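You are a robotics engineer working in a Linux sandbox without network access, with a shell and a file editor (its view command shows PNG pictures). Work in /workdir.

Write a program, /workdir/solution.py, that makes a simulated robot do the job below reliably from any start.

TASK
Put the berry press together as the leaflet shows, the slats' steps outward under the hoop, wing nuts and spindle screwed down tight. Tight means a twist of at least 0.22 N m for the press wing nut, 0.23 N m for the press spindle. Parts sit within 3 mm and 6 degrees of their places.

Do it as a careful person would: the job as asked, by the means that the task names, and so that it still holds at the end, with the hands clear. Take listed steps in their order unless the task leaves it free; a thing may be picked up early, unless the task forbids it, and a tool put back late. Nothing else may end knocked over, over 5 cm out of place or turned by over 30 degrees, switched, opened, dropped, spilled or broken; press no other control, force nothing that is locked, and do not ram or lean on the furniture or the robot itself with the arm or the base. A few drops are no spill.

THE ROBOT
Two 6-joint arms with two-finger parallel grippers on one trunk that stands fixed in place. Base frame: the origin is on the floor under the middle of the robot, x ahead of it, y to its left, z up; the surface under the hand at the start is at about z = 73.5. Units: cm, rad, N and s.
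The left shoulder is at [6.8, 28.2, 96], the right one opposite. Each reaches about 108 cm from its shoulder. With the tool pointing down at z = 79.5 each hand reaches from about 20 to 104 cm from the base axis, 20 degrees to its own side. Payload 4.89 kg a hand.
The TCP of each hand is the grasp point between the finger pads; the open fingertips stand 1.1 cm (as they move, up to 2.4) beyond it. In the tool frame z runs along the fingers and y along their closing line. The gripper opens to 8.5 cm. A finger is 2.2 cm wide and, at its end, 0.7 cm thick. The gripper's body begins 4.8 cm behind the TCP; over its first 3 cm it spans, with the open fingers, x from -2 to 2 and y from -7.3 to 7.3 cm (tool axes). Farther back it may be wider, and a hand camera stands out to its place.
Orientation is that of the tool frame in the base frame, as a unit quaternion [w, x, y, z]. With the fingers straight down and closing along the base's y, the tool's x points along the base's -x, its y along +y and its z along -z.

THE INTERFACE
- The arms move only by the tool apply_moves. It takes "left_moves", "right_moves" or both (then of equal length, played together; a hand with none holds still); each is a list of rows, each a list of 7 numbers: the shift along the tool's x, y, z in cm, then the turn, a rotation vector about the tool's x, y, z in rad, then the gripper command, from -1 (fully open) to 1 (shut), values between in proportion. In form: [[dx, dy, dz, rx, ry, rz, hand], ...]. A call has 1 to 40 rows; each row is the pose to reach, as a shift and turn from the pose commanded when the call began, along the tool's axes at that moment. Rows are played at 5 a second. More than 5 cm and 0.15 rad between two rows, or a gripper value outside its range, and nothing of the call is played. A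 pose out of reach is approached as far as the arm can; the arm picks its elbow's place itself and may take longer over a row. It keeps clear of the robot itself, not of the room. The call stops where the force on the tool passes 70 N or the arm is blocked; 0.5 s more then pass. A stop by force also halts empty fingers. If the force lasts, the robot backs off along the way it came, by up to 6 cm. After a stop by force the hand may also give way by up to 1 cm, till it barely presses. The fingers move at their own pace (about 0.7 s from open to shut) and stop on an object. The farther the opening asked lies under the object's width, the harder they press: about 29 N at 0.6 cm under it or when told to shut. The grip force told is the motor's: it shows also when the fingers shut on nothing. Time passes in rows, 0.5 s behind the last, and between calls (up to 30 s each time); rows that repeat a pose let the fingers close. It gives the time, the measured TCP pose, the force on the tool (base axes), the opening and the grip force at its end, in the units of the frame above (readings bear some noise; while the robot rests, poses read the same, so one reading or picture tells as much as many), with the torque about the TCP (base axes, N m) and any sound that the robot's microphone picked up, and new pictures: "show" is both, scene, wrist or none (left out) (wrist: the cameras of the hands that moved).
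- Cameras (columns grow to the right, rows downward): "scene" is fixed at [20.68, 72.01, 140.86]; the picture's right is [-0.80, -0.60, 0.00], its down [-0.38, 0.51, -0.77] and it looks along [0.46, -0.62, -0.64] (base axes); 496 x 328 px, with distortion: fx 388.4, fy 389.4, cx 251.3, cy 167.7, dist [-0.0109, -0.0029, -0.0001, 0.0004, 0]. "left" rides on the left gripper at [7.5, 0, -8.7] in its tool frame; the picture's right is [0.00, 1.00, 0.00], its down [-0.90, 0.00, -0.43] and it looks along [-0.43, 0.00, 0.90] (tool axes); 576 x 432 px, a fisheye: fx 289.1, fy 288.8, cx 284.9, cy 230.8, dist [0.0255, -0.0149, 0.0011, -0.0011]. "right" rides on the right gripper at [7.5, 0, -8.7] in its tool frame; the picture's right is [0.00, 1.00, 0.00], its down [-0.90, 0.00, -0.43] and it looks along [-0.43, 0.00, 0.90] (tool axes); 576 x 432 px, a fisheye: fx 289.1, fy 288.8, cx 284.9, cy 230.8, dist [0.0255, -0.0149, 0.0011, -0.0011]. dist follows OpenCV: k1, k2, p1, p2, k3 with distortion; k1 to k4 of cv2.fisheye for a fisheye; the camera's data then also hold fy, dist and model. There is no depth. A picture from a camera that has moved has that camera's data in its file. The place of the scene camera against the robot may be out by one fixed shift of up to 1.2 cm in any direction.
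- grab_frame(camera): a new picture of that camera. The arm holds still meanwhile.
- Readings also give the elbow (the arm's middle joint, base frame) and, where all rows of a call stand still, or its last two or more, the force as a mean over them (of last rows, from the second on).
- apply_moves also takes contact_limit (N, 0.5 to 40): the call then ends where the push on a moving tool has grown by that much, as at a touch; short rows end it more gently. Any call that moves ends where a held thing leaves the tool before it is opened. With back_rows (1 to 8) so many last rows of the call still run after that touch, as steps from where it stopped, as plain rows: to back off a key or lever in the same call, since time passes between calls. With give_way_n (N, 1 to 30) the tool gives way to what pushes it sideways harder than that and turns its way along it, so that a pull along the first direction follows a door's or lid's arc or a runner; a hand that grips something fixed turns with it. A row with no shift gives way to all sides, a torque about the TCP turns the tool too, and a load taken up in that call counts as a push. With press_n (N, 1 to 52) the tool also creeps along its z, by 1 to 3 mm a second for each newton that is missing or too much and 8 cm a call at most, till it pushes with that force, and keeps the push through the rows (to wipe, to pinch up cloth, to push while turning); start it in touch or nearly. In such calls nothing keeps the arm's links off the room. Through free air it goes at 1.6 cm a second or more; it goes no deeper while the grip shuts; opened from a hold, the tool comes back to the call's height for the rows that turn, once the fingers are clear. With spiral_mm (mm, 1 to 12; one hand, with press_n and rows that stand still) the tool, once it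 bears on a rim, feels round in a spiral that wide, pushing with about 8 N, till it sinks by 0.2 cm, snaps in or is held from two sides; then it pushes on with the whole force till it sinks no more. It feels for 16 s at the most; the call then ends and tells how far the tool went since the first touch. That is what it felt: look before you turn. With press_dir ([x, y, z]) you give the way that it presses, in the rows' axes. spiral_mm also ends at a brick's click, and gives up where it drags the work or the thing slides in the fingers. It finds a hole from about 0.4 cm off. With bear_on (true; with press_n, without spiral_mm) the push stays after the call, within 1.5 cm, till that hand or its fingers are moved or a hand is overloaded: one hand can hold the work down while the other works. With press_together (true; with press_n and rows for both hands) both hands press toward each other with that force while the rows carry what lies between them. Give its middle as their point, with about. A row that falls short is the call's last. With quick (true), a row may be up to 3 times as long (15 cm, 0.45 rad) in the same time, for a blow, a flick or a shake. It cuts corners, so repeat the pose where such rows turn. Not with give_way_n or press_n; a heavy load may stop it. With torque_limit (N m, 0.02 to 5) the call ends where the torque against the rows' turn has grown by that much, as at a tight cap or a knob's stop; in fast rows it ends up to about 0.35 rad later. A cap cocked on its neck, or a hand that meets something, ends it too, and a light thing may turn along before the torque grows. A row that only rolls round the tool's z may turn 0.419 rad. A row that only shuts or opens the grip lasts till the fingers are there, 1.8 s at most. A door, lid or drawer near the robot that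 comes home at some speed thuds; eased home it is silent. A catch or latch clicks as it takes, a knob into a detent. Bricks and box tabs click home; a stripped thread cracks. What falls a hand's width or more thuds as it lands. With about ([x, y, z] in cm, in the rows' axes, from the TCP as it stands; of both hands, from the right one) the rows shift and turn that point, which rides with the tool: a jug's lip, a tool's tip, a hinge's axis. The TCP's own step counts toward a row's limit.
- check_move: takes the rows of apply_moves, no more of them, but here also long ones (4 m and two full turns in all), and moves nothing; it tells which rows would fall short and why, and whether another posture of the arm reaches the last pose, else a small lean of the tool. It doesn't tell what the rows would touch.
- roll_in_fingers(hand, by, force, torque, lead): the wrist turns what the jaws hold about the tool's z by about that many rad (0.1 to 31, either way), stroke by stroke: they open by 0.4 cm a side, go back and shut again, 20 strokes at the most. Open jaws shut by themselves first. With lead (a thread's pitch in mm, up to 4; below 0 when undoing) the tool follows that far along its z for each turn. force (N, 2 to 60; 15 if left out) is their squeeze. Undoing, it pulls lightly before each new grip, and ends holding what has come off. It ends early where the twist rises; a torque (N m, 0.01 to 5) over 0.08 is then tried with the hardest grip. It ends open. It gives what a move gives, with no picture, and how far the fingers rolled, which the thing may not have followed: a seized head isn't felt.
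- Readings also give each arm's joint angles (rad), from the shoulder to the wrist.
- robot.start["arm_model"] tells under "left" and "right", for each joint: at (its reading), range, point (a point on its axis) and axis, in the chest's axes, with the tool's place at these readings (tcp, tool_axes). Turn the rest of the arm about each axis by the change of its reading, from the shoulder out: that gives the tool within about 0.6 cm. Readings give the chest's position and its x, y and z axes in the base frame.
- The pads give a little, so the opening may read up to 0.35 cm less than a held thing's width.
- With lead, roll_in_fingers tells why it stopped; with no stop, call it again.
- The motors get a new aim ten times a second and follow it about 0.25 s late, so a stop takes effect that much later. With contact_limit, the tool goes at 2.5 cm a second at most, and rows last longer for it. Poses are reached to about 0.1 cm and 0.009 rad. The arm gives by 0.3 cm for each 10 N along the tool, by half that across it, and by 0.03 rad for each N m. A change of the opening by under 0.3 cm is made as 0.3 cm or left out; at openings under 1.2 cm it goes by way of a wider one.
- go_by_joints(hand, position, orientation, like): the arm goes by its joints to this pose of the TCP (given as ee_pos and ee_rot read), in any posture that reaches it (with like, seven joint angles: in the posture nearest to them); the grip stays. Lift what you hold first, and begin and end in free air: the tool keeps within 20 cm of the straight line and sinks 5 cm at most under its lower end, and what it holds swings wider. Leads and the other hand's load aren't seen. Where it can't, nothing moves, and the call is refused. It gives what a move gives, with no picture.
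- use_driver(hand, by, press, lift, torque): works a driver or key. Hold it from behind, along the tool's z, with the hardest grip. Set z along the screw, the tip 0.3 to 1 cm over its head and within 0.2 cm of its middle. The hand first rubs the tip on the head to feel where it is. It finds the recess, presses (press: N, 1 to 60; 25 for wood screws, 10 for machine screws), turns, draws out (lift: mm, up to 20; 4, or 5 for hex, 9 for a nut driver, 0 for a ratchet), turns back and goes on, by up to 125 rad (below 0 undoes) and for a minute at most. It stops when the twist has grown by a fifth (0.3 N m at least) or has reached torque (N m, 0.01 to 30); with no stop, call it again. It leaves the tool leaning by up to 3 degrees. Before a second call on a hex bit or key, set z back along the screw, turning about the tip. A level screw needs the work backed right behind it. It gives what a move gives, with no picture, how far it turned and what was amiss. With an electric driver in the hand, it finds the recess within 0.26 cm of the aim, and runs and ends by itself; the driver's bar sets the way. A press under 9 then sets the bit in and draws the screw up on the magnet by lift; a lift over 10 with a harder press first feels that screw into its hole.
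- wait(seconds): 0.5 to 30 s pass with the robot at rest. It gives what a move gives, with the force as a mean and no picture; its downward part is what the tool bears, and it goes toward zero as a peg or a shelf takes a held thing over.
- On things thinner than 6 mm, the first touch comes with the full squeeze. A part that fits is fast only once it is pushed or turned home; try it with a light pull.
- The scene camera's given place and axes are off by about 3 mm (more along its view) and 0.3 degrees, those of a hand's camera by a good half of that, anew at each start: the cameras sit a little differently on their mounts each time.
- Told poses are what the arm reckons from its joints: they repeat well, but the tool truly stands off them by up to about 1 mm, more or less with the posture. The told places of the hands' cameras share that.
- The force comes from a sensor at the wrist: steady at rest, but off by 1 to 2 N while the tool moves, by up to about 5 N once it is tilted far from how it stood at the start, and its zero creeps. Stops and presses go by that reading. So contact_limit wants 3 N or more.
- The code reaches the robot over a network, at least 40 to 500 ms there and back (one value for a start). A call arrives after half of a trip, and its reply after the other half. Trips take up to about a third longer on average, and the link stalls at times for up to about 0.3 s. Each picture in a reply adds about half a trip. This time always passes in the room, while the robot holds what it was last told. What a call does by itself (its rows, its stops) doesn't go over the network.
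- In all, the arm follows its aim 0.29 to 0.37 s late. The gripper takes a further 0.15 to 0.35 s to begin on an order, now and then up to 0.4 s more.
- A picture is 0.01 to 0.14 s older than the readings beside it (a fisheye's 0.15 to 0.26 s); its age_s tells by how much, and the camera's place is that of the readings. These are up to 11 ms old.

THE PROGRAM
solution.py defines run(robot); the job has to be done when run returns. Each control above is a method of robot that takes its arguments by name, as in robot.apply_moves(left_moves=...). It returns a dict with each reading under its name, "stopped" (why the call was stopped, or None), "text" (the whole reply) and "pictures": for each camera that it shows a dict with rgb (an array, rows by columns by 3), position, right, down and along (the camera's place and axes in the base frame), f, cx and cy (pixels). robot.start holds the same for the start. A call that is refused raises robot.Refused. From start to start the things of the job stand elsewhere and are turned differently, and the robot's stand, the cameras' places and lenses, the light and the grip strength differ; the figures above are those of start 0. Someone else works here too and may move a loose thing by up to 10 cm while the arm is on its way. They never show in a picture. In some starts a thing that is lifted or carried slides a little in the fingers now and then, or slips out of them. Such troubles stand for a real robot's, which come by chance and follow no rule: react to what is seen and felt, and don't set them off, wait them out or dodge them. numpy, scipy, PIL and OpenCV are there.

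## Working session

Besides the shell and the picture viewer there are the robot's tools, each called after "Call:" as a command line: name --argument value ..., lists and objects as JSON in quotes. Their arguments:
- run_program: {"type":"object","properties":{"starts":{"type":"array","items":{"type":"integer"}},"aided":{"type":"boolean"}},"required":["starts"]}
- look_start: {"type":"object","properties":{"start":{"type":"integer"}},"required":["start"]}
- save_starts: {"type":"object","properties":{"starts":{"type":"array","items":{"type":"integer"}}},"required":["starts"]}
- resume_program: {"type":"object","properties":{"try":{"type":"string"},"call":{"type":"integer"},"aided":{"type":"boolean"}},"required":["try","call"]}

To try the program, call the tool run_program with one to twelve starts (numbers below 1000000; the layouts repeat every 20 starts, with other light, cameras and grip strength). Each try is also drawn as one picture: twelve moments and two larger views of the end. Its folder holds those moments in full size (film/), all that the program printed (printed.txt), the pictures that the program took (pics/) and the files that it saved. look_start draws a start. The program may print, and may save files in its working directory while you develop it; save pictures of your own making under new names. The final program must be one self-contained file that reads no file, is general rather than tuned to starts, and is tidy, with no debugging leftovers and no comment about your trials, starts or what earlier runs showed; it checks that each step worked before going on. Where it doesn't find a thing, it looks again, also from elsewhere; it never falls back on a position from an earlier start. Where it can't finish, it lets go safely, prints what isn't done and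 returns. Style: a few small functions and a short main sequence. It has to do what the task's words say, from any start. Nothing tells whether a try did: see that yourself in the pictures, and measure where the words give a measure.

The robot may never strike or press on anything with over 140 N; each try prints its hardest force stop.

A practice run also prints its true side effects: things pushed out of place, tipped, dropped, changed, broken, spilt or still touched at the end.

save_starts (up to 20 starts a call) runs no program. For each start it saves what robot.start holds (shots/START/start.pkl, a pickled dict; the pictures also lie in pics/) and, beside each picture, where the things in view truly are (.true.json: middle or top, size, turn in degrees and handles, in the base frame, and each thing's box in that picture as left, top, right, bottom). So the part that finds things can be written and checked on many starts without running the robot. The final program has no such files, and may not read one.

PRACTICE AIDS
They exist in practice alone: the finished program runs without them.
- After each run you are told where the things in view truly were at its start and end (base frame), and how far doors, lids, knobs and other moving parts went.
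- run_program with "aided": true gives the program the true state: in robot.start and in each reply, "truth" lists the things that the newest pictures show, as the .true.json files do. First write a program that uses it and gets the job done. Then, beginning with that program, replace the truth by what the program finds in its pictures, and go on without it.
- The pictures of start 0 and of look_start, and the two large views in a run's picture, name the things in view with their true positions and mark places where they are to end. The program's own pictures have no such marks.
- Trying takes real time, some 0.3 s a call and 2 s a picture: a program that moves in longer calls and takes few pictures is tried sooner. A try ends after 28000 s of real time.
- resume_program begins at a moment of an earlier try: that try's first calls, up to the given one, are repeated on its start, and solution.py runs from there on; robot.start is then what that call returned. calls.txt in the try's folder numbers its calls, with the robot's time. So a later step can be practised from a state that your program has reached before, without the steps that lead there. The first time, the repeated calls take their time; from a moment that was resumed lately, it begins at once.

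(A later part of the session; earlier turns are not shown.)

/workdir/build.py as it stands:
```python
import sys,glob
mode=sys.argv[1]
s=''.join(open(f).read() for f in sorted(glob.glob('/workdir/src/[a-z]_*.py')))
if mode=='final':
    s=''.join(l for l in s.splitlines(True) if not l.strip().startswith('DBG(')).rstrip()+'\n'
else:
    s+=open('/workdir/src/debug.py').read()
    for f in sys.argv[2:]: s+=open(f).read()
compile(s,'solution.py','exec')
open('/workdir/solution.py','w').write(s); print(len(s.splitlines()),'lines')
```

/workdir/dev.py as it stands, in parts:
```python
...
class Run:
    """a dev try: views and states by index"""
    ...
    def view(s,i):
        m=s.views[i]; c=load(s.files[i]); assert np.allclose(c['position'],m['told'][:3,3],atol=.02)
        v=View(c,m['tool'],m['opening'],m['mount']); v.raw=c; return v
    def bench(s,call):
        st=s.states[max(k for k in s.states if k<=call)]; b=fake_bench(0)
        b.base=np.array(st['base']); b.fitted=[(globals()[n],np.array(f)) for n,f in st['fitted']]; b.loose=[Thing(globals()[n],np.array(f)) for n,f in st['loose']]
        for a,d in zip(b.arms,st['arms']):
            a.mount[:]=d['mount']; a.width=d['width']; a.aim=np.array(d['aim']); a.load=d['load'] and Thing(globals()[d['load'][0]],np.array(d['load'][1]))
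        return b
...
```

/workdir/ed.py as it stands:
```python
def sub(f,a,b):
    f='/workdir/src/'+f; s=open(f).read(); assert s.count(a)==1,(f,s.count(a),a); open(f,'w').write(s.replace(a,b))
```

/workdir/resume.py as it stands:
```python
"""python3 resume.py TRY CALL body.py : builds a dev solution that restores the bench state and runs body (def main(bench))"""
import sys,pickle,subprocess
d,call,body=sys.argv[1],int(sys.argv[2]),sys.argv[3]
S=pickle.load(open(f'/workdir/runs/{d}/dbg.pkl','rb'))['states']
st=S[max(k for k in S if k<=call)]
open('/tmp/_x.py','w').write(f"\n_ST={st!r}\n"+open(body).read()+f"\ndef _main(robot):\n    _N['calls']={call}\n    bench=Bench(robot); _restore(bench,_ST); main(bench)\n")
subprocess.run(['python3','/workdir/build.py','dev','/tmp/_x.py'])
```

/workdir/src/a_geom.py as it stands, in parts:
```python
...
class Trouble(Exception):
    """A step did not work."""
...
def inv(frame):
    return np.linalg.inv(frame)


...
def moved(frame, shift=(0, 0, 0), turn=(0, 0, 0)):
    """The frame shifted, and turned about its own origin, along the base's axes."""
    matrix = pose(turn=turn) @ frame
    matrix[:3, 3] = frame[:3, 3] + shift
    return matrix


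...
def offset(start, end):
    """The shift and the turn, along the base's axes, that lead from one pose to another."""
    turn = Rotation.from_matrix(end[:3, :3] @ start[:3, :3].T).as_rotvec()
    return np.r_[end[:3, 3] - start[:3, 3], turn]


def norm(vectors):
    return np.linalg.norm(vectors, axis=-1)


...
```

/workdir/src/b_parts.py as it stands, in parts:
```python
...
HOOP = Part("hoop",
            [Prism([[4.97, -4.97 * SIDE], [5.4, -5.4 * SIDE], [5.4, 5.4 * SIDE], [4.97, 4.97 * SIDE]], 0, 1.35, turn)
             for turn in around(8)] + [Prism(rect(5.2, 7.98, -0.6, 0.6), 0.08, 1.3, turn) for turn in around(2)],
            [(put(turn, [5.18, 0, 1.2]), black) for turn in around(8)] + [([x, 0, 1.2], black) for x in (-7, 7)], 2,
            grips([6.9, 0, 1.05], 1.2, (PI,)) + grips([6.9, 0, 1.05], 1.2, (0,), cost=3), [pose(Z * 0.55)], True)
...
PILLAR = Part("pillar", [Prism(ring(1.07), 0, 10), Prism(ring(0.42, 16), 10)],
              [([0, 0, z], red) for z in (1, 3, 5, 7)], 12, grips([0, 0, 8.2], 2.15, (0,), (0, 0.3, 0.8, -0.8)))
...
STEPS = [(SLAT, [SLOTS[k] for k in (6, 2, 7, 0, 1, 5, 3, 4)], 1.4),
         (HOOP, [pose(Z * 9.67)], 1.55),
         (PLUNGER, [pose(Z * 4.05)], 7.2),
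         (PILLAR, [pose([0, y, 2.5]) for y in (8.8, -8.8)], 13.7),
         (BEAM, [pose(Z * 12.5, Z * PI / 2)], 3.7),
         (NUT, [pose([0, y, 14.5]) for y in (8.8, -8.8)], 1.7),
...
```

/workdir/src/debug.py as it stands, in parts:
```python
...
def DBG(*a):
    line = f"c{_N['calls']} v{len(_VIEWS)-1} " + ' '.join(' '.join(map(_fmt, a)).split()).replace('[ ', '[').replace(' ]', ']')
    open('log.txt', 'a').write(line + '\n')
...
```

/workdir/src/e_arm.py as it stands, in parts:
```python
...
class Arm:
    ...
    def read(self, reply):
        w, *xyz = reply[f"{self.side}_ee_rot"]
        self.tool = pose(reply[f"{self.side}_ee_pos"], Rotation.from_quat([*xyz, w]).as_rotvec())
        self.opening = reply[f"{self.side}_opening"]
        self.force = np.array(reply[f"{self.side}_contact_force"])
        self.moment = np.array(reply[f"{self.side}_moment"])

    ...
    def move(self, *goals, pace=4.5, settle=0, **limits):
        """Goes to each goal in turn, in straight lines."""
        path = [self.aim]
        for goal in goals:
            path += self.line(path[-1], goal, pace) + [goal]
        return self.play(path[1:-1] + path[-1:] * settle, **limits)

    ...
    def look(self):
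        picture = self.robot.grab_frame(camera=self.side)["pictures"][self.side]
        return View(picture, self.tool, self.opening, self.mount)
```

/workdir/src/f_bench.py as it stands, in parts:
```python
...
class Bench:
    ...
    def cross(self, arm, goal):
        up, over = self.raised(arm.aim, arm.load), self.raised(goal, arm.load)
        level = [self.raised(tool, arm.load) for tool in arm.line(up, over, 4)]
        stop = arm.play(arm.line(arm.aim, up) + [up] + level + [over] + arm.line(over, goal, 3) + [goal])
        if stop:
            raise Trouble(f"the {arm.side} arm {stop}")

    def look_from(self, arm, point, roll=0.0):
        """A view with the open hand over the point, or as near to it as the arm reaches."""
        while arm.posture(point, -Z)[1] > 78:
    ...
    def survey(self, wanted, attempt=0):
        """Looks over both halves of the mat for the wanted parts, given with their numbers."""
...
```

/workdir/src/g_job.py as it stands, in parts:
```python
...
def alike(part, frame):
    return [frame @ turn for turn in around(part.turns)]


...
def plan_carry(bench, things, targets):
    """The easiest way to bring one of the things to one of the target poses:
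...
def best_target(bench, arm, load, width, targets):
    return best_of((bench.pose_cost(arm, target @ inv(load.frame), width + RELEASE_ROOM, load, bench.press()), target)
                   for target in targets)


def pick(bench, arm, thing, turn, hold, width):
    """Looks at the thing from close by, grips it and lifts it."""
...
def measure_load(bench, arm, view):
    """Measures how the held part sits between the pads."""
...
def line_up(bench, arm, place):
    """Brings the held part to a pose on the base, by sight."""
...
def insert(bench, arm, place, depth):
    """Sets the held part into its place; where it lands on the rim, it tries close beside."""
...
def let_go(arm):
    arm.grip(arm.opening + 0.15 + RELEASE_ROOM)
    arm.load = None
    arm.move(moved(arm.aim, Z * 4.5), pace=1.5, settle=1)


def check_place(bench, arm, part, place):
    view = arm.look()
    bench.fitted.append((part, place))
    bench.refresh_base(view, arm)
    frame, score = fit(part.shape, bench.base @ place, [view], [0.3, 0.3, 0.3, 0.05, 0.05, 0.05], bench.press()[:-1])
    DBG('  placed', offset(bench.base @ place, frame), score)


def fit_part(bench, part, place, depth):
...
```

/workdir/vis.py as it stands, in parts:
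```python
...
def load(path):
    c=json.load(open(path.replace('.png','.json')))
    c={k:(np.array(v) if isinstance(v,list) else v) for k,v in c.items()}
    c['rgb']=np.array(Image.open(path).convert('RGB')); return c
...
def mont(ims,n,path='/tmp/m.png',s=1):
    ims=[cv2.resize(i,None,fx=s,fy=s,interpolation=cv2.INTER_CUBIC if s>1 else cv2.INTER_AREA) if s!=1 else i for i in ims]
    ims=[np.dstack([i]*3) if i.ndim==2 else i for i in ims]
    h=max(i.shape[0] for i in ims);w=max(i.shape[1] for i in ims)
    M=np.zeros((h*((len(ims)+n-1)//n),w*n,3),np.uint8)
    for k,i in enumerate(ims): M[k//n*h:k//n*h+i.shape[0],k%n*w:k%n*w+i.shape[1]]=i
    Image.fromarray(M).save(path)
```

View /tmp/m.png

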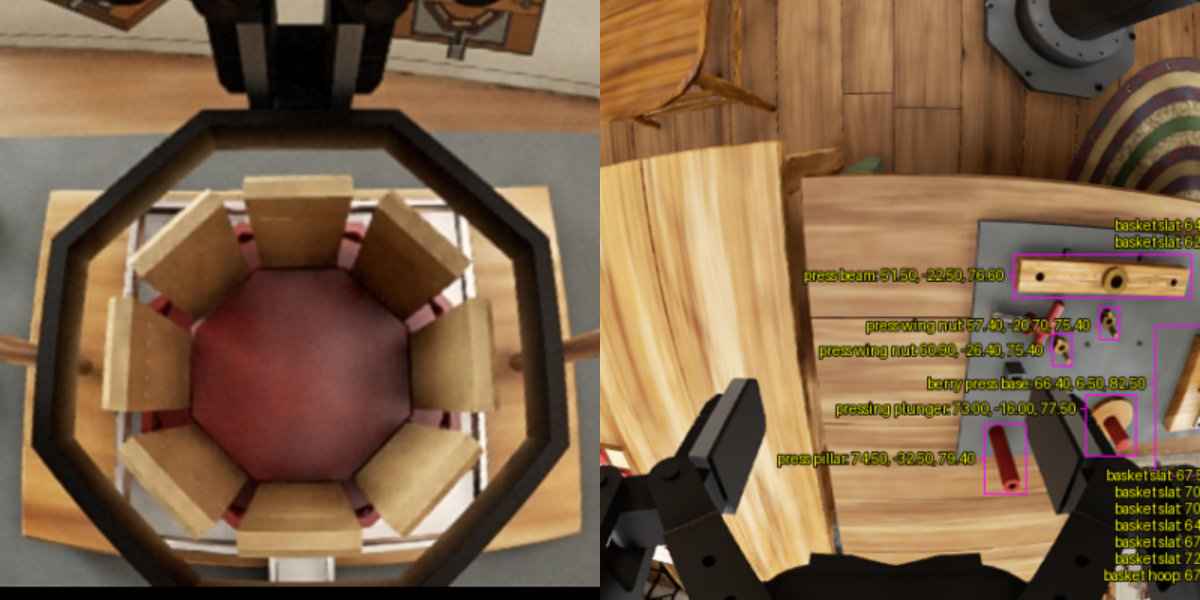

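```bash
cd /workdir && grep -E "^c(19[5-9]|20[0-4]) " runs/008_start0/calls_log.txt | cut -c1-200; cat > /tmp/b.py <<'E'
def main(bench):
    arm=bench.arms[0]; place=STEPS[1][1][0]
    place=min(alike(HOOP,place),key=lambda p:norm(offset(bench.base@p,arm.tool@arm.load.frame)))
    seat=bench.base@place@inv(arm.load.frame)
    for h in np.arange(1.8,-0.25,-0.2):
        arm.move(moved(seat,Z*h),pace=0.1,contact_limit=15)
        DBG(h,offset(seat,arm.tool),arm.force,arm.moment)
        if arm.force[2]>3: break
    measure_load(bench,arm,arm.look())
    let_go(arm); check_place(bench,arm,HOOP,place)
    for part, places, depth in STEPS[2:5]:
        for place in places:
            fit_part(bench, part, place, depth)
E
python3 resume.py 008_start0 200 /tmp/b.py
```

```text
c195 t410.9 apply_moves left n7 {'contact_limit': 6} p[63.67, 37.81, 77.1] q-0.387 f[-0.9, -0.4, -0.3] m[0.06, -0.1, 0.0] o3.0 g0.1 
c196 t412.6 apply_moves left n3 {} p[63.67, 37.81, 77.11] q-0.387 f[-0.7, -0.7, -0.3] m[0.08, -0.14, 0.01] o1.2 g29.0 
c197 t414.2 apply_moves left n5 {} p[63.68, 37.78, 80.59] q-0.389 f[-0.6, -0.7, -2.6] m[0.07, -0.16, -0.01] o1.2 g28.8 
c199 t418.9 apply_moves left n18 {} p[74.41, 6.39, 88.95] q0.297 f[-0.3, -0.3, -1.8] m[0.04, -0.12, 0.01] o1.2 g28.7 
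c201 t420.1 apply_moves left n1 {} p[74.49, 6.46, 88.76] q0.295 f[-0.4, 0.0, -2.4] m[0.01, -0.15, 0.02] o1.2 g28.7 
c202 t423.2 apply_moves left n20 {'contact_limit': 4} p[74.45, 6.46, 87.55] q0.297 f[-0.6, -0.7, -2.6] m[-0.03, -0.19, 0.09] o1.2 g28.6 stopped in row 13 (left hand): the force on the tool changed by 
c203 t424.1 apply_moves left n1 {} p[74.38, 6.48, 88.74] q0.305 f[-0.3, -0.1, -2.1] m[0.02, -0.16, 0.02] o1.2 g28.8 
c204 t427.4 apply_moves left n20 {'contact_limit': 4} p[74.44, 6.45, 87.37] q0.305 f[0.3, 0.3, -2.2] m[-0.04, -0.24, 0.02] o1.2 g28.7 stopped in row 14 (left hand): the force on the tool changed by as
966 lines
```

Call:
resume_program --try "008_start0" --call 200

```text
start 0: the program crashed; ended at 489 s after 44 calls; force stops 0; side effects: none; picture: runs/009_start0/film.png
truly, at the start (base frame, cm): berry press base middle [66.4, 6.5, 82.5], turned -90.0 degrees; basket slat middle [67.5, 46.0, 78.6], turned 180.0 degrees; basket slat middle [67.5, 39.2, 78.6], turned 180.0 degrees; basket slat middle [67.5, 32.4, 78.6], turned 180.0 degrees; basket slat middle [67.5, 25.6, 78.6], turned 180.0 degrees; basket slat middle [75.0, 46.0, 78.6], turned 180.0 degrees; basket slat middle [75.0, 39.2, 78.6], turned 180.0 degrees; basket slat middle [75.0, 32.4, 78.6], turned 180.0 degrees; basket slat middle [75.0, 25.6, 78.6], turned 180.0 degrees; basket hoop middle [56.7, 39.2, 75.5], turned 78.0 degrees; pressing plunger middle [73.0, -16.0, 77.5], turned -90.0 degrees; press pillar middle [74.5, -25.5, 79.4], turned -90.0 degrees; press pillar middle [74.5, -32.5, 79.4], turned -90.0 degrees; press beam middle [51.5, -22.5, 76.6], turned -90.0 degrees; press wing nut middle [60.9, -26.4, 75.4], turned 33.0 degrees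; press wing nut middle [57.4, -20.7, 75.4], turned -151.0 degrees
truly, at the end (base frame, cm): berry press base middle [66.4, 6.5, 82.5], turned -90.0 degrees; basket slat middle [67.5, 11.1, 81.3], turned 90.0 degrees; basket slat middle [70.7, 3.2, 81.2], turned -46.0 degrees; basket slat middle [70.8, 9.7, 81.3], turned 45.0 degrees; basket slat middle [64.2, 9.8, 81.3], turned 135.0 degrees; basket slat middle [67.4, 1.9, 81.2], turned -90.0 degrees; basket slat middle [62.8, 6.5, 81.2], turned -180.0 degrees; basket slat middle [72.1, 6.5, 81.2], turned 0.0 degrees; basket slat middle [64.2, 3.1, 81.2], turned -135.0 degrees; basket hoop middle [67.5, 6.3, 84.6], turned 91.0 degrees; pressing plunger middle [67.4, 6.5, 81.5], turned -61.0 degrees; press pillar middle [74.5, -25.5, 79.4], turned -90.0 degrees; press pillar middle [74.4, -32.6, 79.4], turned -96.0 degrees; press beam middle [51.5, -22.5, 76.6], turned -90.0 degrees; press wing nut middle [60.9, -26.4, 75.4], turned 33.0 degrees; press wing nut middle [57.4, -20.7, 75.4], turned -151.0 degrees
Traceback (most recent call last):
  File "solution.py", line 942, in run
    try: _main(_Spy(robot))
         ~~~~~^^^^^^^^^^^^^
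  File "solution.py", line 966, in _main
    bench=Bench(robot); _restore(bench,_ST); main(bench)
                                             ~~~~^^^^^^^
  File "solution.py", line 962, in main
    fit_part(bench, part, place, depth)
    ~~~~~~~~^^^^^^^^^^^^^^^^^^^^^^^^^^^
  File "solution.py", line 875, in fit_part
    pick(bench, arm, *choice)
    ~~~~^^^^^^^^^^^^^^^^^^^^^
  File "solution.py", line 799, in pick
    measure_load(bench, arm, arm.look())
    ~~~~~~~~~~~~^^^^^^^^^^^^^^^^^^^^^^^^
  File "solution.py", line 813, in measure_load
    raise Trouble(f"the {part.name} is not in the fingers")
<run_path>.Trouble: the pillar is not in the fingers
```

```bash
cd /workdir; cat runs/009_start0/log.txt | cut -c1-170
```

```text
c201 v-1 1.80 [-0. 0.04 1.8]d[0.2 0.3 -0.2] [-0.7 -0.5 -1.7] [0.07 -0.19 0.02]
c202 v-1 1.60 [0.04 0.02 1.58]d[0.2 0.3 -0.3] [-0.3 -0.3 -1.8] [0.04 -0.14 0.02]
c203 v-1 1.40 [0.04 0.04 1.39]d[0.2 0.3 -0.3] [-0.8 -0.5 -1.5] [0.07 -0.2 0.03]
c204 v-1 1.20 [0.07 0.01 1.22]d[0.2 0.3 -0.3] [-0.3 -0.4 -1.2] [0.04 -0.13 0.03]
c205 v-1 1.00 [0.05 0.02 0.94]d[0.2 0.3 0.] [-1. -0.1 -2.] [0.02 -0.28 0.04]
c206 v-1 0.80 [0.07 0.02 0.89]d[0.2 0.4 0.1] [0.2 0.2 1.] [0.03 0.02 -0.01]
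c207 v-1 0.60 [0.04 0.04 0.72]d[0.1 0.5 0.4] [0.5 -1.4 2.] [0.06 0.03 0.08]
c208 v-1 0.40 [0.03 0.01 0.52]d[-0. 0.4 0.5] [2.3 -1.9 2.6] [-0.07 0.02 0.14]
c209 v-1 0.20 [0.07 0. 0.33]d[-0. 0.4 0.5] [2.5 -2.2 2.7] [-0.12 0.02 0.15]
c210 v-1 0.00 [-0. 0.02 0.05]d[0.2 0.5 0.4] [0.4 -1.9 1.5] [0.05 0.08 0.13]
c211 v-1 -0.20 [-0.01 -0.04 -0.06]d[0.2 0.5 0.5] [0.3 -2.3 1.9] [0.07 0.12 0.14]
c212 v0 slip? [-0.04 0.03 -0.03]d[-0.1 0.2 0.2] 0.59
c212 v0 held [-0.03 0.03 -0.02]d[-0. 0. 0.1] 0.59 1.20
c215 v1 base [0.03 0.03 0.]d[0. -0. 0.1] 0.69
c215 v1 placed [-0.05 -0.12 0.]d[0.5 0.2 0.6] 0.63
c215 v1 PLAN plunger -0.22 right [0. 0. 6.52]r[0. 0. 180.] 2.10
c218 v2 pick plunger right [73.1 -16.03 74.31]r[-178.8 0.1 -0.1] [0.04 -0.03 -0.]d[0.1 -0.1 -0.] 0.77
c221 v2 gripped [0.04 0.01 -0.09]d[-0.5 -0.3 0.1] 2.21 [0. -1.1 0.7]
c223 v3 slip? [0.06 0.03 -0.06]d[-0.3 -0.1 -0.] 0.60
c223 v3 held [0.02 0.01 0.]d[-0. 0. 0.] 0.54 2.21
c225 v4 slip? [0.05 0.02 -0.]d[-0.2 0.2 0.] 0.61
c225 v4 held [0.01 0.01 0.]d[-0. 0. 0.] 0.58 2.21
c225 v4 base [-0.06 0.02 0.]d[0. 0. 0.2] 0.77
c225 v4 miss [-0.05 0.04 0.22]d[0.2 0.1 0.4] lag [-0.01 -0. -0.22]d[-0.2 -0.1 -0.2]
c227 v5 slip? [0.02 0.01 -0.]d[-0.1 0.2 -0.] 0.63
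c227 v5 held [0. 0. -0.]d[-0. 0. -0.] 0.62 2.21
c227 v5 base [0.03 0.01 0.]d[0. -0. 0.] 0.77
c227 v5 miss [0.04 -0.04 0.24]d[0.1 0.1 -0.2] lag [-0.02 0.07 -0.24]d[-0.2 -0.1 0.2]
c229 v6 slip? [0.02 0.01 -0.02]d[-0.1 0. 0.] 0.61
c229 v6 held [0. 0. 0.]d[-0. 0. 0.] 0.61 2.21
c229 v6 base [-0.01 0. 0.]d[0. -0. 0.] 0.76
c229 v6 miss [0.03 -0.03 0.23]d[0.1 0.1 -0.2] lag [-0.05 0.05 -0.23]d[-0.1 -0.1 0.2]
c231 v7 slip? [0.01 0.01 -0.01]d[-0.1 0.2 -0.] 0.61
c231 v7 held [0. 0. -0.]d[-0. 0. -0.] 0.60 2.21
c231 v7 base [0. 0.01 0.]d[0. -0. -0.] 0.77
c231 v7 miss [0.05 -0.02 0.22]d[0.1 0.1 -0.2] lag [-0.06 0.04 -0.22]d[-0.1 -0.1 0.2]
c234 v7 lowered [0. 0. 0.] -0.05 [0.01 0.01 -0.05]d[-0.1 -0.1 0.2] [-0.8 -0.8 0.9] [0.16 -0.12 0.]
c237 v8 base [-0. -0.01 0.]d[-0. 0. -0.] 0.74
c237 v8 placed [-0.02 0.01 -0.06]d[-0. -0.1 -0.] 0.67
c237 v8 PLAN pillar 0.68 right [0. 0. 9.72]r[0. 0. 180.] 2.15
c239 v9 pick pillar right [74.54 -32.56 74.29]r[-163. 0. 0.1] [0. -0.03 -0.]d[0. 0. 7.3] 0.85
c242 v9 gripped [-0.12 0.02 0.13]d[-0.1 -0.1 -0.] 2.04 [-0.8 -0.7 0.]
c243 v9 TEXT ['stopped in row 5 (right hand): the held thing left the tool; the commanded pose is now the measured one']
c244 v10 slip? [-0.16 -0.04 0.]d[0.2 -0.6 0.] 0.65
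c244 v10 held [-0. -0.02 0.]d[0. -0. 0.] 0.59 0.00
c244 v10 CRASH Traceback (most recent call last): File "solution.py", line 942, in run try: _main(_Spy(robot)) ~~~~~^^^^^^^^^^^^^ File "solution.py", line 966, in _main b
c244 v10 END real 90.33 cpu 3.55
```

```bash
cd /workdir && tail -5 runs/009_start0/calls_log.txt | cut -c1-200; cat > /tmp/b.py <<'E'
def main(bench):
    arm=bench.arms[1]
    arm.look()
    for h in range(12):
        s=arm.move(moved(arm.aim,Z*0.3))
        DBG(h,offset(arm.aim,arm.tool),arm.force,arm.moment,arm.opening)
        if h in (2,6): arm.look()
    arm.look()
E
python3 resume.py 009_start0 242 /tmp/b.py
```

```text
c238 t481.8 apply_moves right n17 {} p[74.43, -32.52, 88.41] q-0.225 f[0.0, -0.8, 0.2] m[0.11, 0.03, 0.02] o3.95 g0.0 
c240 t482.9 apply_moves right n1 {} p[74.43, -32.53, 87.35] q-0.354 f[-0.3, -0.7, -0.1] m[0.07, -0.04, 0.01] o3.95 g0.1 
c241 t485.4 apply_moves right n9 {'contact_limit': 6} p[74.4, -32.53, 84.14] q-0.353 f[-0.4, -0.7, -0.1] m[0.1, -0.05, 0.0] o3.95 g0.1 
c242 t487.2 apply_moves right n3 {} p[74.4, -32.53, 84.14] q-0.353 f[-0.8, -0.7, 0.0] m[0.12, -0.1, 0.0] o2.04 g29.0 
c243 t488.7 apply_moves right n5 {} p[74.41, -32.53, 87.62] q-0.353 f[-0.9, -0.9, -0.2] m[0.13, -0.11, -0.04] o0.0 g23.3 stopped in row 5 (right hand): the held thing left the tool; the comma
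961 lines
```

Call:
resume_program --try "009_start0" --call 242

```text
start 0: the program ran to its end; ended at 498 s after 16 calls; force stops 0; side effects: berry pillar1 is still touched; picture: runs/010_start0/film.png
truly, at the start (base frame, cm): berry press base middle [66.4, 6.5, 82.5], turned -90.0 degrees; basket slat middle [67.5, 46.0, 78.6], turned 180.0 degrees; basket slat middle [67.5, 39.2, 78.6], turned 180.0 degrees; basket slat middle [67.5, 32.4, 78.6], turned 180.0 degrees; basket slat middle [67.5, 25.6, 78.6], turned 180.0 degrees; basket slat middle [75.0, 46.0, 78.6], turned 180.0 degrees; basket slat middle [75.0, 39.2, 78.6], turned 180.0 degrees; basket slat middle [75.0, 32.4, 78.6], turned 180.0 degrees; basket slat middle [75.0, 25.6, 78.6], turned 180.0 degrees; basket hoop middle [56.7, 39.2, 75.5], turned 78.0 degrees; pressing plunger middle [73.0, -16.0, 77.5], turned -90.0 degrees; press pillar middle [74.5, -25.5, 79.4], turned -90.0 degrees; press pillar middle [74.5, -32.5, 79.4], turned -90.0 degrees; press beam middle [51.5, -22.5, 76.6], turned -90.0 degrees; press wing nut middle [60.9, -26.4, 75.4], turned 33.0 degrees; press wing nut middle [57.4, -20.7, 75.4], turned -151.0 degrees
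truly, at the end (base frame, cm): berry press base middle [66.4, 6.5, 82.5], turned -90.0 degrees; basket slat middle [67.5, 11.1, 81.3], turned 90.0 degrees; basket slat middle [70.7, 3.2, 81.2], turned -46.0 degrees; basket slat middle [70.8, 9.7, 81.3], turned 45.0 degrees; basket slat middle [64.2, 9.8, 81.3], turned 135.0 degrees; basket slat middle [67.4, 1.9, 81.2], turned -90.0 degrees; basket slat middle [62.8, 6.5, 81.2], turned -180.0 degrees; basket slat middle [72.1, 6.5, 81.2], turned 0.0 degrees; basket slat middle [64.2, 3.1, 81.2], turned -135.0 degrees; basket hoop middle [67.5, 6.3, 84.6], turned 91.0 degrees; pressing plunger middle [67.4, 6.5, 81.5], turned -61.0 degrees; press pillar middle [74.5, -25.5, 79.4], turned -90.0 degrees; press pillar middle [74.4, -32.5, 83.0], turned -96.0 degrees; press beam middle [51.5, -22.5, 76.6], turned -90.0 degrees; press wing nut middle [60.9, -26.4, 75.4], turned 33.0 degrees; press wing nut middle [57.4, -20.7, 75.4], turned -151.0 degrees
```

```bash
cd /workdir; cat runs/010_start0/log.txt | cut -c1-170; cat > /tmp/t.py <<'E'
exec(open('dev.py').read())
R=Run('runs/010_start0')
ims=[R.view(i).raw['rgb'][::-1,::-1][60:360,138:438] for i in (0,2,3)]
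ims.append(Run('runs/009_start0').view(10).raw['rgb'][::-1,::-1][60:360,138:438])
mont(ims,4)
E
python3 - < /tmp/t.py
```

```text
c244 v0 0 [-0.11 -0. 0.15]d[-0.2 -0.1 -0.] [-0.5 -0.6 -0.4] [0.08 -0.08 -0.01] 2.04
c245 v0 1 [-0.12 0.02 0.13]d[-0.2 -0.1 -0.] [-0.6 -0.8 -0.3] [0.11 -0.07 -0.03] 2.04
c246 v0 2 [-0.11 0.02 0.13]d[-0.2 -0.1 -0.] [-0.3 -0.6 -0.2] [0.07 -0.05 -0.02] 2.04
c248 v1 3 [-0.13 0.01 0.12]d[-0.1 -0.1 -0.] [-0.5 -0.6 -0.5] [0.08 -0.06 0.] 2.04
c249 v1 4 [-0.13 0.01 0.12]d[-0.1 -0.1 -0.] [-0.1 -0.4 -0.3] [0.06 0. -0.01] 2.04
c250 v1 5 [-0.1 0.03 0.12]d[-0.2 -0.1 -0.] [-0.3 -0.7 -0.7] [0.08 -0.06 -0.03] 2.04
c251 v1 6 [-0.11 -0. 0.11]d[-0.2 -0.1 -0.] [-0.5 -0.8 -0.2] [0.11 -0.06 -0.01] 2.04
c253 v2 7 [-0.11 0.01 0.11]d[-0.1 -0.1 -0.] [-0.3 -0.2 0.2] [0.01 -0.05 -0.01] 2.04
c254 v2 8 [-0.13 0.01 0.1]d[-0.1 -0.1 -0.] [-0.2 -0.7 -0.4] [0.1 -0.03 -0.01] 2.04
c255 v2 9 [-0.13 0.02 0.08]d[-0.1 -0.1 -0.] [-0.7 -1.1 -0.5] [0.16 -0.07 -0.02] 2.04
c256 v2 10 [-0.12 0.01 0.13]d[-0.1 -0.1 -0.] [-0.5 -0.5 -0.6] [0.06 -0.08 -0.01] 2.04
c257 v2 11 [-0.13 0.03 0.18]d[-0.2 -0.1 -0.] [-0.8 -0.5 -0.9] [0.07 -0.12 0.] 2.04
c258 v3 END real 17.30 cpu 0.13
```

View /tmp/m.png

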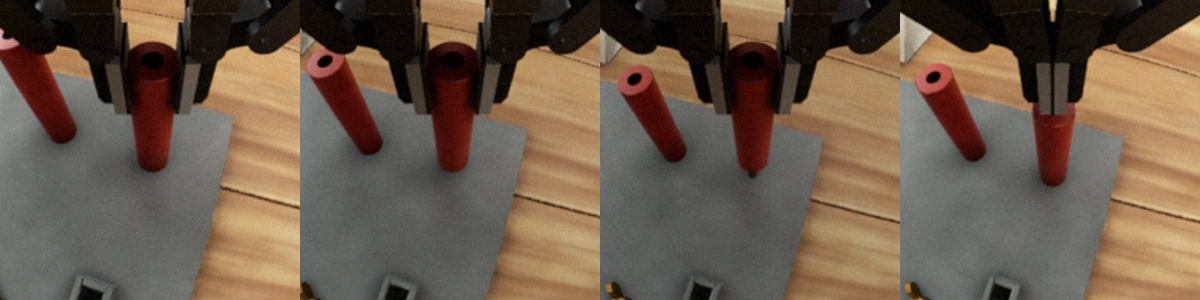

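```bash
cd /workdir && cat > /tmp/b.py <<'E'
def main(bench):
    arm=bench.arms[1]
    start=arm.aim
    for h,lim in ((1,{}),(2,{}),(2.4,{'contact_limit':5}),(3.5,{})):
        s=arm.move(moved(start,Z*h),pace=1,**lim)
        DBG(h,s,offset(arm.aim,arm.tool),arm.force,arm.moment,arm.opening)
        measure_load(bench,arm,arm.look())
        if h<3: arm.move(start,pace=0.5,contact_limit=5); DBG('back',offset(start,arm.tool))
E
python3 resume.py 009_start0 242 /tmp/b.py
```

```text
961 lines
```

Call:
resume_program --try "009_start0" --call 242

```text
start 0: the program ran to its end; ended at 498 s after 11 calls; force stops 0; side effects: berry pillar1 is still touched; picture: runs/011_start0/film.png
truly, at the start (base frame, cm): berry press base middle [66.4, 6.5, 82.5], turned -90.0 degrees; basket slat middle [67.5, 46.0, 78.6], turned 180.0 degrees; basket slat middle [67.5, 39.2, 78.6], turned 180.0 degrees; basket slat middle [67.5, 32.4, 78.6], turned 180.0 degrees; basket slat middle [67.5, 25.6, 78.6], turned 180.0 degrees; basket slat middle [75.0, 46.0, 78.6], turned 180.0 degrees; basket slat middle [75.0, 39.2, 78.6], turned 180.0 degrees; basket slat middle [75.0, 32.4, 78.6], turned 180.0 degrees; basket slat middle [75.0, 25.6, 78.6], turned 180.0 degrees; basket hoop middle [56.7, 39.2, 75.5], turned 78.0 degrees; pressing plunger middle [73.0, -16.0, 77.5], turned -90.0 degrees; press pillar middle [74.5, -25.5, 79.4], turned -90.0 degrees; press pillar middle [74.5, -32.5, 79.4], turned -90.0 degrees; press beam middle [51.5, -22.5, 76.6], turned -90.0 degrees; press wing nut middle [60.9, -26.4, 75.4], turned 33.0 degrees; press wing nut middle [57.4, -20.7, 75.4], turned -151.0 degrees
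truly, at the end (base frame, cm): berry press base middle [66.4, 6.5, 82.5], turned -90.0 degrees; basket slat middle [67.5, 11.1, 81.3], turned 90.0 degrees; basket slat middle [70.7, 3.2, 81.2], turned -46.0 degrees; basket slat middle [70.8, 9.7, 81.3], turned 45.0 degrees; basket slat middle [64.2, 9.8, 81.3], turned 135.0 degrees; basket slat middle [67.4, 1.9, 81.2], turned -90.0 degrees; basket slat middle [62.8, 6.5, 81.2], turned -180.0 degrees; basket slat middle [72.1, 6.5, 81.2], turned 0.0 degrees; basket slat middle [64.2, 3.1, 81.2], turned -135.0 degrees; basket hoop middle [67.5, 6.3, 84.6], turned 91.0 degrees; pressing plunger middle [67.4, 6.5, 81.5], turned -61.0 degrees; press pillar middle [74.5, -25.5, 79.4], turned -90.0 degrees; press pillar middle [74.4, -32.6, 82.9], turned -96.0 degrees; press beam middle [51.5, -22.5, 76.6], turned -90.0 degrees; press wing nut middle [60.9, -26.4, 75.4], turned 33.0 degrees; press wing nut middle [57.4, -20.7, 75.4], turned -151.0 degrees
```

```bash
cd /workdir; cat runs/011_start0/log.txt | cut -c1-170
```

```text
c243 v-1 1 None [-0.12 0.01 0.14]d[-0.2 -0.1 -0.] [-0.1 -1. -0.7] [0.15 -0.02 -0.03] 2.04
c244 v0 slip? [-0.08 0.01 0.08]d[-0. 0.2 0.] 0.66
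c244 v0 held [-0.01 0. -0.01]d[-0. -0. 0.] 0.62 2.04
c245 v0 back [-0.13 0.01 0.15]d[-0.1 -0.1 -0.]
c246 v0 2 None [-0.08 0.02 0.17]d[-0.2 -0.1 -0.] [-0.5 -0.4 -0.8] [0.07 -0.05 -0.01] 2.04
c247 v1 slip? [-0.05 0.02 0.09]d[-0.1 0.1 -0.] 0.68
c247 v1 held [-0. 0.01 0.]d[-0. -0. -0.] 0.66 2.04
c248 v1 back [-0.07 -0.06 0.13]d[-0.1 0. -0.]
c249 v1 2.40 None [-0.08 -0.04 0.13]d[-0.1 -0.1 -0.] [-0.4 -0.2 -0.2] [0.03 -0.04 0.01] 2.04
c250 v2 slip? [-0.07 -0.02 0.11]d[0.1 0.4 0.] 0.67
c250 v2 held [-0.01 -0.01 -0.]d[0. -0. 0.] 0.64 2.04
c251 v2 back [-0.1 -0.03 0.13]d[-0.1 -0.1 -0.]
c252 v2 3.50 None [-0.12 -0.03 0.12]d[-0.1 -0.1 -0.] [-0.6 -0.1 0.3] [0.03 -0.09 -0.04] 2.04
c253 v3 slip? [-0.08 0. 0.06]d[-0. 0.1 -0.] 0.67
c253 v3 held [-0.01 0. -0.01]d[-0. -0. -0.] 0.66 2.04
c253 v3 END real 18.22 cpu 0.52
```

```bash
cd /workdir && cat > /tmp/b.py <<'E'
def main(bench):
    arm=bench.arms[1]
    s=arm.move(moved(arm.aim,Z*3.5),pace=1,settle=1)
    DBG(s,offset(arm.aim,arm.tool),arm.force,arm.moment,arm.opening)
    measure_load(bench,arm,arm.look())
    part, places, depth = STEPS[3]
    place=places[0]
    place = inv(bench.base) @ best_target(bench, arm, arm.load, arm.opening, alike(part, bench.base @ place))[1]
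    insert(bench, arm, place, depth)
    let_go(arm)
    check_place(bench, arm, part, place)
    fit_part(bench, part, places[1], depth)
    part, places, depth = STEPS[4]
    fit_part(bench, part, places[0], depth)
E
python3 - <<'E'
exec(open('/workdir/ed.py').read())
sub('f_bench.py','''            raise Trouble(f"the {arm.side} arm {stop}")
''','''            raise Trouble(f"the {arm.side} arm {stop}")
        if norm(offset(arm.aim, arm.tool)[:3]) > 0.15:
            arm.aim = moved(arm.aim, offset(arm.aim, arm.tool)[:3])
''')
E
python3 resume.py 009_start0 242 /tmp/b.py
```

```text
969 lines
```

Call:
resume_program --try "009_start0" --call 242

```text
start 0: the program crashed; ended at 492 s after 3 calls; force stops 0; side effects: none; picture: runs/012_start0/film.png
truly, at the start (base frame, cm): berry press base middle [66.4, 6.5, 82.5], turned -90.0 degrees; basket slat middle [67.5, 46.0, 78.6], turned 180.0 degrees; basket slat middle [67.5, 39.2, 78.6], turned 180.0 degrees; basket slat middle [67.5, 32.4, 78.6], turned 180.0 degrees; basket slat middle [67.5, 25.6, 78.6], turned 180.0 degrees; basket slat middle [75.0, 46.0, 78.6], turned 180.0 degrees; basket slat middle [75.0, 39.2, 78.6], turned 180.0 degrees; basket slat middle [75.0, 32.4, 78.6], turned 180.0 degrees; basket slat middle [75.0, 25.6, 78.6], turned 180.0 degrees; basket hoop middle [56.7, 39.2, 75.5], turned 78.0 degrees; pressing plunger middle [73.0, -16.0, 77.5], turned -90.0 degrees; press pillar middle [74.5, -25.5, 79.4], turned -90.0 degrees; press pillar middle [74.5, -32.5, 79.4], turned -90.0 degrees; press beam middle [51.5, -22.5, 76.6], turned -90.0 degrees; press wing nut middle [60.9, -26.4, 75.4], turned 33.0 degrees; press wing nut middle [57.4, -20.7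, 75.4], turned -151.0 degrees
truly, at the end (base frame, cm): berry press base middle [66.4, 6.5, 82.5], turned -90.0 degrees; basket slat middle [67.5, 11.1, 81.3], turned 90.0 degrees; basket slat middle [70.7, 3.2, 81.2], turned -46.0 degrees; basket slat middle [70.8, 9.7, 81.3], turned 45.0 degrees; basket slat middle [64.2, 9.8, 81.3], turned 135.0 degrees; basket slat middle [67.4, 1.9, 81.2], turned -90.0 degrees; basket slat middle [62.8, 6.5, 81.2], turned -180.0 degrees; basket slat middle [72.1, 6.5, 81.2], turned 0.0 degrees; basket slat middle [64.2, 3.1, 81.2], turned -135.0 degrees; basket hoop middle [67.5, 6.3, 84.6], turned 91.0 degrees; pressing plunger middle [67.4, 6.5, 81.5], turned -61.0 degrees; press pillar middle [74.5, -25.5, 79.4], turned -90.0 degrees; press pillar middle [71.9, -15.7, 79.4], turned -79.0 degrees; press beam middle [51.5, -22.5, 76.6], turned -90.0 degrees; press wing nut middle [60.9, -26.4, 75.4], turned 33.0 degrees; press wing nut middle [57.4, -20.7, 75.4], turned -151.0 degrees
Traceback (most recent call last):
  File "solution.py", line 944, in run
    try: _main(_Spy(robot))
         ~~~~~^^^^^^^^^^^^^
  File "solution.py", line 969, in _main
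    bench=Bench(robot); _restore(bench,_ST); main(bench)
                                             ~~~~^^^^^^^
  File "solution.py", line 960, in main
    insert(bench, arm, place, depth)
    ~~~~~~^^^^^^^^^^^^^^^^^^^^^^^^^^
  File "solution.py", line 847, in insert
    hover = line_up(bench, arm, moved(place, Z * (depth + 0.8)))
  File "solution.py", line 821, in line_up
    bench.travel(arm, bench.base @ place @ inv(arm.load.frame))
    ~~~~~~~~~~~~^^^^^^^^^^^^^^^^^^^^^^^^^^^^^^^^^^^^^^^^^^^^^^^
  File "solution.py", line 661, in travel
    self.cross(arm, goal)
    ~~~~~~~~~~^^^^^^^^^^^
  File "solution.py", line 673, in cross
    raise Trouble(f"the {arm.side} arm {stop}")
<run_path>.Trouble: the right arm stopped in row 12 (right hand): the held thing left the tool; the commanded pose is now the measured one
```

```bash
cd /workdir; grep -v slip runs/012_start0/log.txt | cut -c1-170
```

```text
c243 v-1 None [-0.1 0.02 0.16]d[-0.1 -0.1 -0.] [-0.9 -1.1 -0.6] [0.15 -0.12 -0.04] 2.04
c244 v0 held [-0.01 -0.01 -0.]d[0. -0. 0.] 0.63 2.04
c245 v0 TEXT ['heard: thud', 'stopped in row 12 (right hand): the held thing left the tool; the commanded pose is now the measured one']
c245 v0 CRASH Traceback (most recent call last): File "solution.py", line 944, in run try: _main(_Spy(robot)) ~~~~~^^^^^^^^^^^^^ File "solution.py", line 969, in _main be
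c245 v0 END real 7.41 cpu 0.28
```

```bash
cd /workdir && cat > /tmp/b.py <<'E'
def main(bench):
    arm=bench.arms[1]
    s=arm.move(moved(arm.aim,Z*3.5),pace=1,settle=1)
    DBG(s,offset(arm.aim,arm.tool),arm.force,arm.moment,arm.opening)
    measure_load(bench,arm,arm.look())
    for d in [Z*3,Z*4,Z*4,Z*4,Y*4,Y*4,-Y*8,X*4,-X*4,-Z*12,Z*12,Y*20,-Y*20]:
        s=arm.move(moved(arm.aim,d))
        DBG(d,s,offset(arm.aim,arm.tool),arm.force,arm.moment,arm.opening)
        measure_load(bench,arm,arm.look())
E
python3 resume.py 009_start0 242 /tmp/b.py
```

```text
964 lines
```

Call:
resume_program --try "009_start0" --call 242

```text
start 0: the program crashed; ended at 497 s after 16 calls; force stops 0; side effects: none; picture: runs/013_start0/film.png
truly, at the start (base frame, cm): berry press base middle [66.4, 6.5, 82.5], turned -90.0 degrees; basket slat middle [67.5, 46.0, 78.6], turned 180.0 degrees; basket slat middle [67.5, 39.2, 78.6], turned 180.0 degrees; basket slat middle [67.5, 32.4, 78.6], turned 180.0 degrees; basket slat middle [67.5, 25.6, 78.6], turned 180.0 degrees; basket slat middle [75.0, 46.0, 78.6], turned 180.0 degrees; basket slat middle [75.0, 39.2, 78.6], turned 180.0 degrees; basket slat middle [75.0, 32.4, 78.6], turned 180.0 degrees; basket slat middle [75.0, 25.6, 78.6], turned 180.0 degrees; basket hoop middle [56.7, 39.2, 75.5], turned 78.0 degrees; pressing plunger middle [73.0, -16.0, 77.5], turned -90.0 degrees; press pillar middle [74.5, -25.5, 79.4], turned -90.0 degrees; press pillar middle [74.5, -32.5, 79.4], turned -90.0 degrees; press beam middle [51.5, -22.5, 76.6], turned -90.0 degrees; press wing nut middle [60.9, -26.4, 75.4], turned 33.0 degrees; press wing nut middle [57.4, -20.7, 75.4], turned -151.0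 degrees
truly, at the end (base frame, cm): berry press base middle [66.4, 6.5, 82.5], turned -90.0 degrees; basket slat middle [67.5, 11.1, 81.3], turned 90.0 degrees; basket slat middle [70.7, 3.2, 81.2], turned -46.0 degrees; basket slat middle [70.8, 9.7, 81.3], turned 45.0 degrees; basket slat middle [64.2, 9.8, 81.3], turned 135.0 degrees; basket slat middle [67.4, 1.9, 81.2], turned -90.0 degrees; basket slat middle [62.8, 6.5, 81.2], turned -180.0 degrees; basket slat middle [72.1, 6.5, 81.2], turned 0.0 degrees; basket slat middle [64.2, 3.1, 81.2], turned -135.0 degrees; basket hoop middle [67.5, 6.3, 84.6], turned 91.0 degrees; pressing plunger middle [67.4, 6.5, 81.5], turned -61.0 degrees; press pillar middle [74.5, -25.5, 79.4], turned -90.0 degrees; press pillar middle [72.5, -40.9, 75.1], turned 2.0 degrees; press beam middle [51.5, -22.5, 76.6], turned -90.0 degrees; press wing nut middle [60.9, -26.4, 75.4], turned 33.0 degrees; press wing nut middle [57.4, -20.7, 75.4], turned -151.0 degrees
Traceback (most recent call last):
  File "solution.py", line 944, in run
    try: _main(_Spy(robot))
         ~~~~~^^^^^^^^^^^^^
  File "solution.py", line 964, in _main
    bench=Bench(robot); _restore(bench,_ST); main(bench)
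                                             ~~~~^^^^^^^
  File "solution.py", line 960, in main
    measure_load(bench,arm,arm.look())
    ~~~~~~~~~~~~^^^^^^^^^^^^^^^^^^^^^^
  File "solution.py", line 815, in measure_load
    raise Trouble(f"the {part.name} is not in the fingers")
<run_path>.Trouble: the pillar is not in the fingers
```

```bash
cd /workdir; grep -v held runs/013_start0/log.txt | cut -c1-170
```

```text
c243 v-1 None [-0.1 0.02 0.16]d[-0.1 -0.1 -0.] [-0.9 -1.1 -0.6] [0.15 -0.12 -0.04] 2.04
c244 v0 slip? [-0.08 -0.02 0.09]d[0.1 0.3 -0.] 0.67
c245 v0 [0. 0. 3.] None [-0.12 0.03 0.14]d[-0.1 -0.1 -0.] [-0.6 -0.2 -0.2] [0.04 -0.07 -0.01] 2.04
c246 v1 slip? [-0.06 -0.02 0.09]d[0.1 0.2 0.] 0.68
c247 v1 [0. 0. 4.] None [-0.11 -0.01 0.14]d[-0.1 -0.1 -0.] [0.1 -0.7 -0.9] [0.09 0.01 -0.02] 2.04
c248 v2 slip? [-0.05 0.05 0.07]d[-0.2 0.2 -0.] 0.70
c249 v2 [0. 0. 4.] None [-0.1 -0.03 0.14]d[-0.1 0. -0.] [-0.4 -0.4 -0.4] [0.07 -0.06 -0.02] 2.04
c250 v3 slip? [-0.07 0.02 0.08]d[-0.1 0.2 -0.] 0.72
c251 v3 [0. 0. 4.] None [-0.13 -0.02 0.09]d[-0.1 0. -0.] [-0.3 -0.6 -0.7] [0.09 -0.04 -0.01] 2.04
c252 v4 slip? [-0.05 -0.03 0.09]d[0.1 0.4 0.] 0.72
c253 v4 [0. 4. 0.] None [-0.1 0.02 0.12]d[-0.2 -0.1 -0.] [0. -0.7 0.] [0.09 -0.02 0.] 2.04
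c254 v5 slip? [-0.03 0.02 0.07]d[-0.1 0.1 -0.] 0.70
c255 v5 [0. 4. 0.] None [-0.12 0.03 0.09]d[-0.2 -0.1 -0.] [-0.4 -0.7 0.] [0.09 -0.06 -0.01] 2.04
c256 v6 slip? [-0.05 0.03 0.06]d[-0.2 0.1 -0.] 0.73
c258 v7 slip? [0.06 0.01 -0.01]d[-0. 0.8 0.] 0.09
c258 v7 CRASH Traceback (most recent call last): File "solution.py", line 944, in run try: _main(_Spy(robot)) ~~~~~^^^^^^^^^^^^^ File "solution.py", line 964, in _main be
c258 v7 END real 19.02 cpu 0.97
```

```bash
cd /workdir
cat > /tmp/b.py <<'E'
def main(bench):
    arm=bench.arms[1]; arm.load=None; arm.aim=arm.tool
    bench.survey({PILLAR:2})
    for part, places, depth in STEPS[3:5]:
        for place in places:
            fit_part(bench, part, place, depth)
    part, places, depth = STEPS[5]
    place=places[0]
    things = [thing for thing in bench.loose if thing.part is part]
    cost, arm, *choice = plan_carry(bench, things, alike(part, bench.base @ place))
    DBG('PLAN', part.name, cost, arm.side, choice[2], choice[3])
    pick(bench, arm, *choice)
    place = inv(bench.base) @ best_target(bench, arm, arm.load, arm.opening, alike(part, bench.base @ place))[1]
    line_up(bench, arm, moved(place, Z * (depth + 0.8)))
E
python3 resume.py 012_start0 245 /tmp/b.py
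```

```text
969 lines
```

Call:
resume_program --try "012_start0" --call 245

```text
start 0: the program crashed; ended at 597 s after 41 calls; force stops 0; side effects: none; picture: runs/014_start0/film.png
truly, at the start (base frame, cm): berry press base middle [66.4, 6.5, 82.5], turned -90.0 degrees; basket slat middle [67.5, 46.0, 78.6], turned 180.0 degrees; basket slat middle [67.5, 39.2, 78.6], turned 180.0 degrees; basket slat middle [67.5, 32.4, 78.6], turned 180.0 degrees; basket slat middle [67.5, 25.6, 78.6], turned 180.0 degrees; basket slat middle [75.0, 46.0, 78.6], turned 180.0 degrees; basket slat middle [75.0, 39.2, 78.6], turned 180.0 degrees; basket slat middle [75.0, 32.4, 78.6], turned 180.0 degrees; basket slat middle [75.0, 25.6, 78.6], turned 180.0 degrees; basket hoop middle [56.7, 39.2, 75.5], turned 78.0 degrees; pressing plunger middle [73.0, -16.0, 77.5], turned -90.0 degrees; press pillar middle [74.5, -25.5, 79.4], turned -90.0 degrees; press pillar middle [74.5, -32.5, 79.4], turned -90.0 degrees; press beam middle [51.5, -22.5, 76.6], turned -90.0 degrees; press wing nut middle [60.9, -26.4, 75.4], turned 33.0 degrees; press wing nut middle [57.4, -20.7, 75.4], turned -151.0 degrees
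truly, at the end (base frame, cm): berry press base middle [66.4, 6.5, 82.5], turned -90.0 degrees; basket slat middle [67.5, 11.1, 81.3], turned 90.0 degrees; basket slat middle [70.7, 3.2, 81.2], turned -46.0 degrees; basket slat middle [70.8, 9.7, 81.3], turned 45.0 degrees; basket slat middle [64.2, 9.8, 81.2], turned 135.0 degrees; basket slat middle [67.4, 1.9, 81.2], turned -90.0 degrees; basket slat middle [62.8, 6.5, 81.2], turned -180.0 degrees; basket slat middle [72.1, 6.5, 81.2], turned 0.0 degrees; basket slat middle [64.2, 3.2, 81.2], turned -135.0 degrees; basket hoop middle [67.5, 6.3, 84.6], turned 91.0 degrees; pressing plunger middle [67.4, 6.5, 81.5], turned -61.0 degrees; press pillar middle [67.5, 15.3, 82.0], turned 157.0 degrees; press beam middle [51.5, -22.5, 76.6], turned -90.0 degrees; berry press board middle [63.0, 6.5, 75.2], turned -90.0 degrees; berry press leaflet middle [93.9, 6.8, 86.8], turned -97.0 degrees
Traceback (most recent call last):
  File "solution.py", line 944, in run
    try: _main(_Spy(robot))
         ~~~~~^^^^^^^^^^^^^
  File "solution.py", line 969, in _main
    bench=Bench(robot); _restore(bench,_ST); main(bench)
                                             ~~~~^^^^^^^
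  File "solution.py", line 957, in main
    fit_part(bench, part, place, depth)
    ~~~~~~~~^^^^^^^^^^^^^^^^^^^^^^^^^^^
  File "solution.py", line 875, in fit_part
    cost, arm, *choice = plan_carry(bench, things, alike(part, bench.base @ place))
                         ~~~~~~~~~~^^^^^^^^^^^^^^^^^^^^^^^^^^^^^^^^^^^^^^^^^^^^^^^^
  File "solution.py", line 755, in plan_carry
    options, part = [], things[0].part
                        ~~~~~~^^^
IndexError: list index out of range
```

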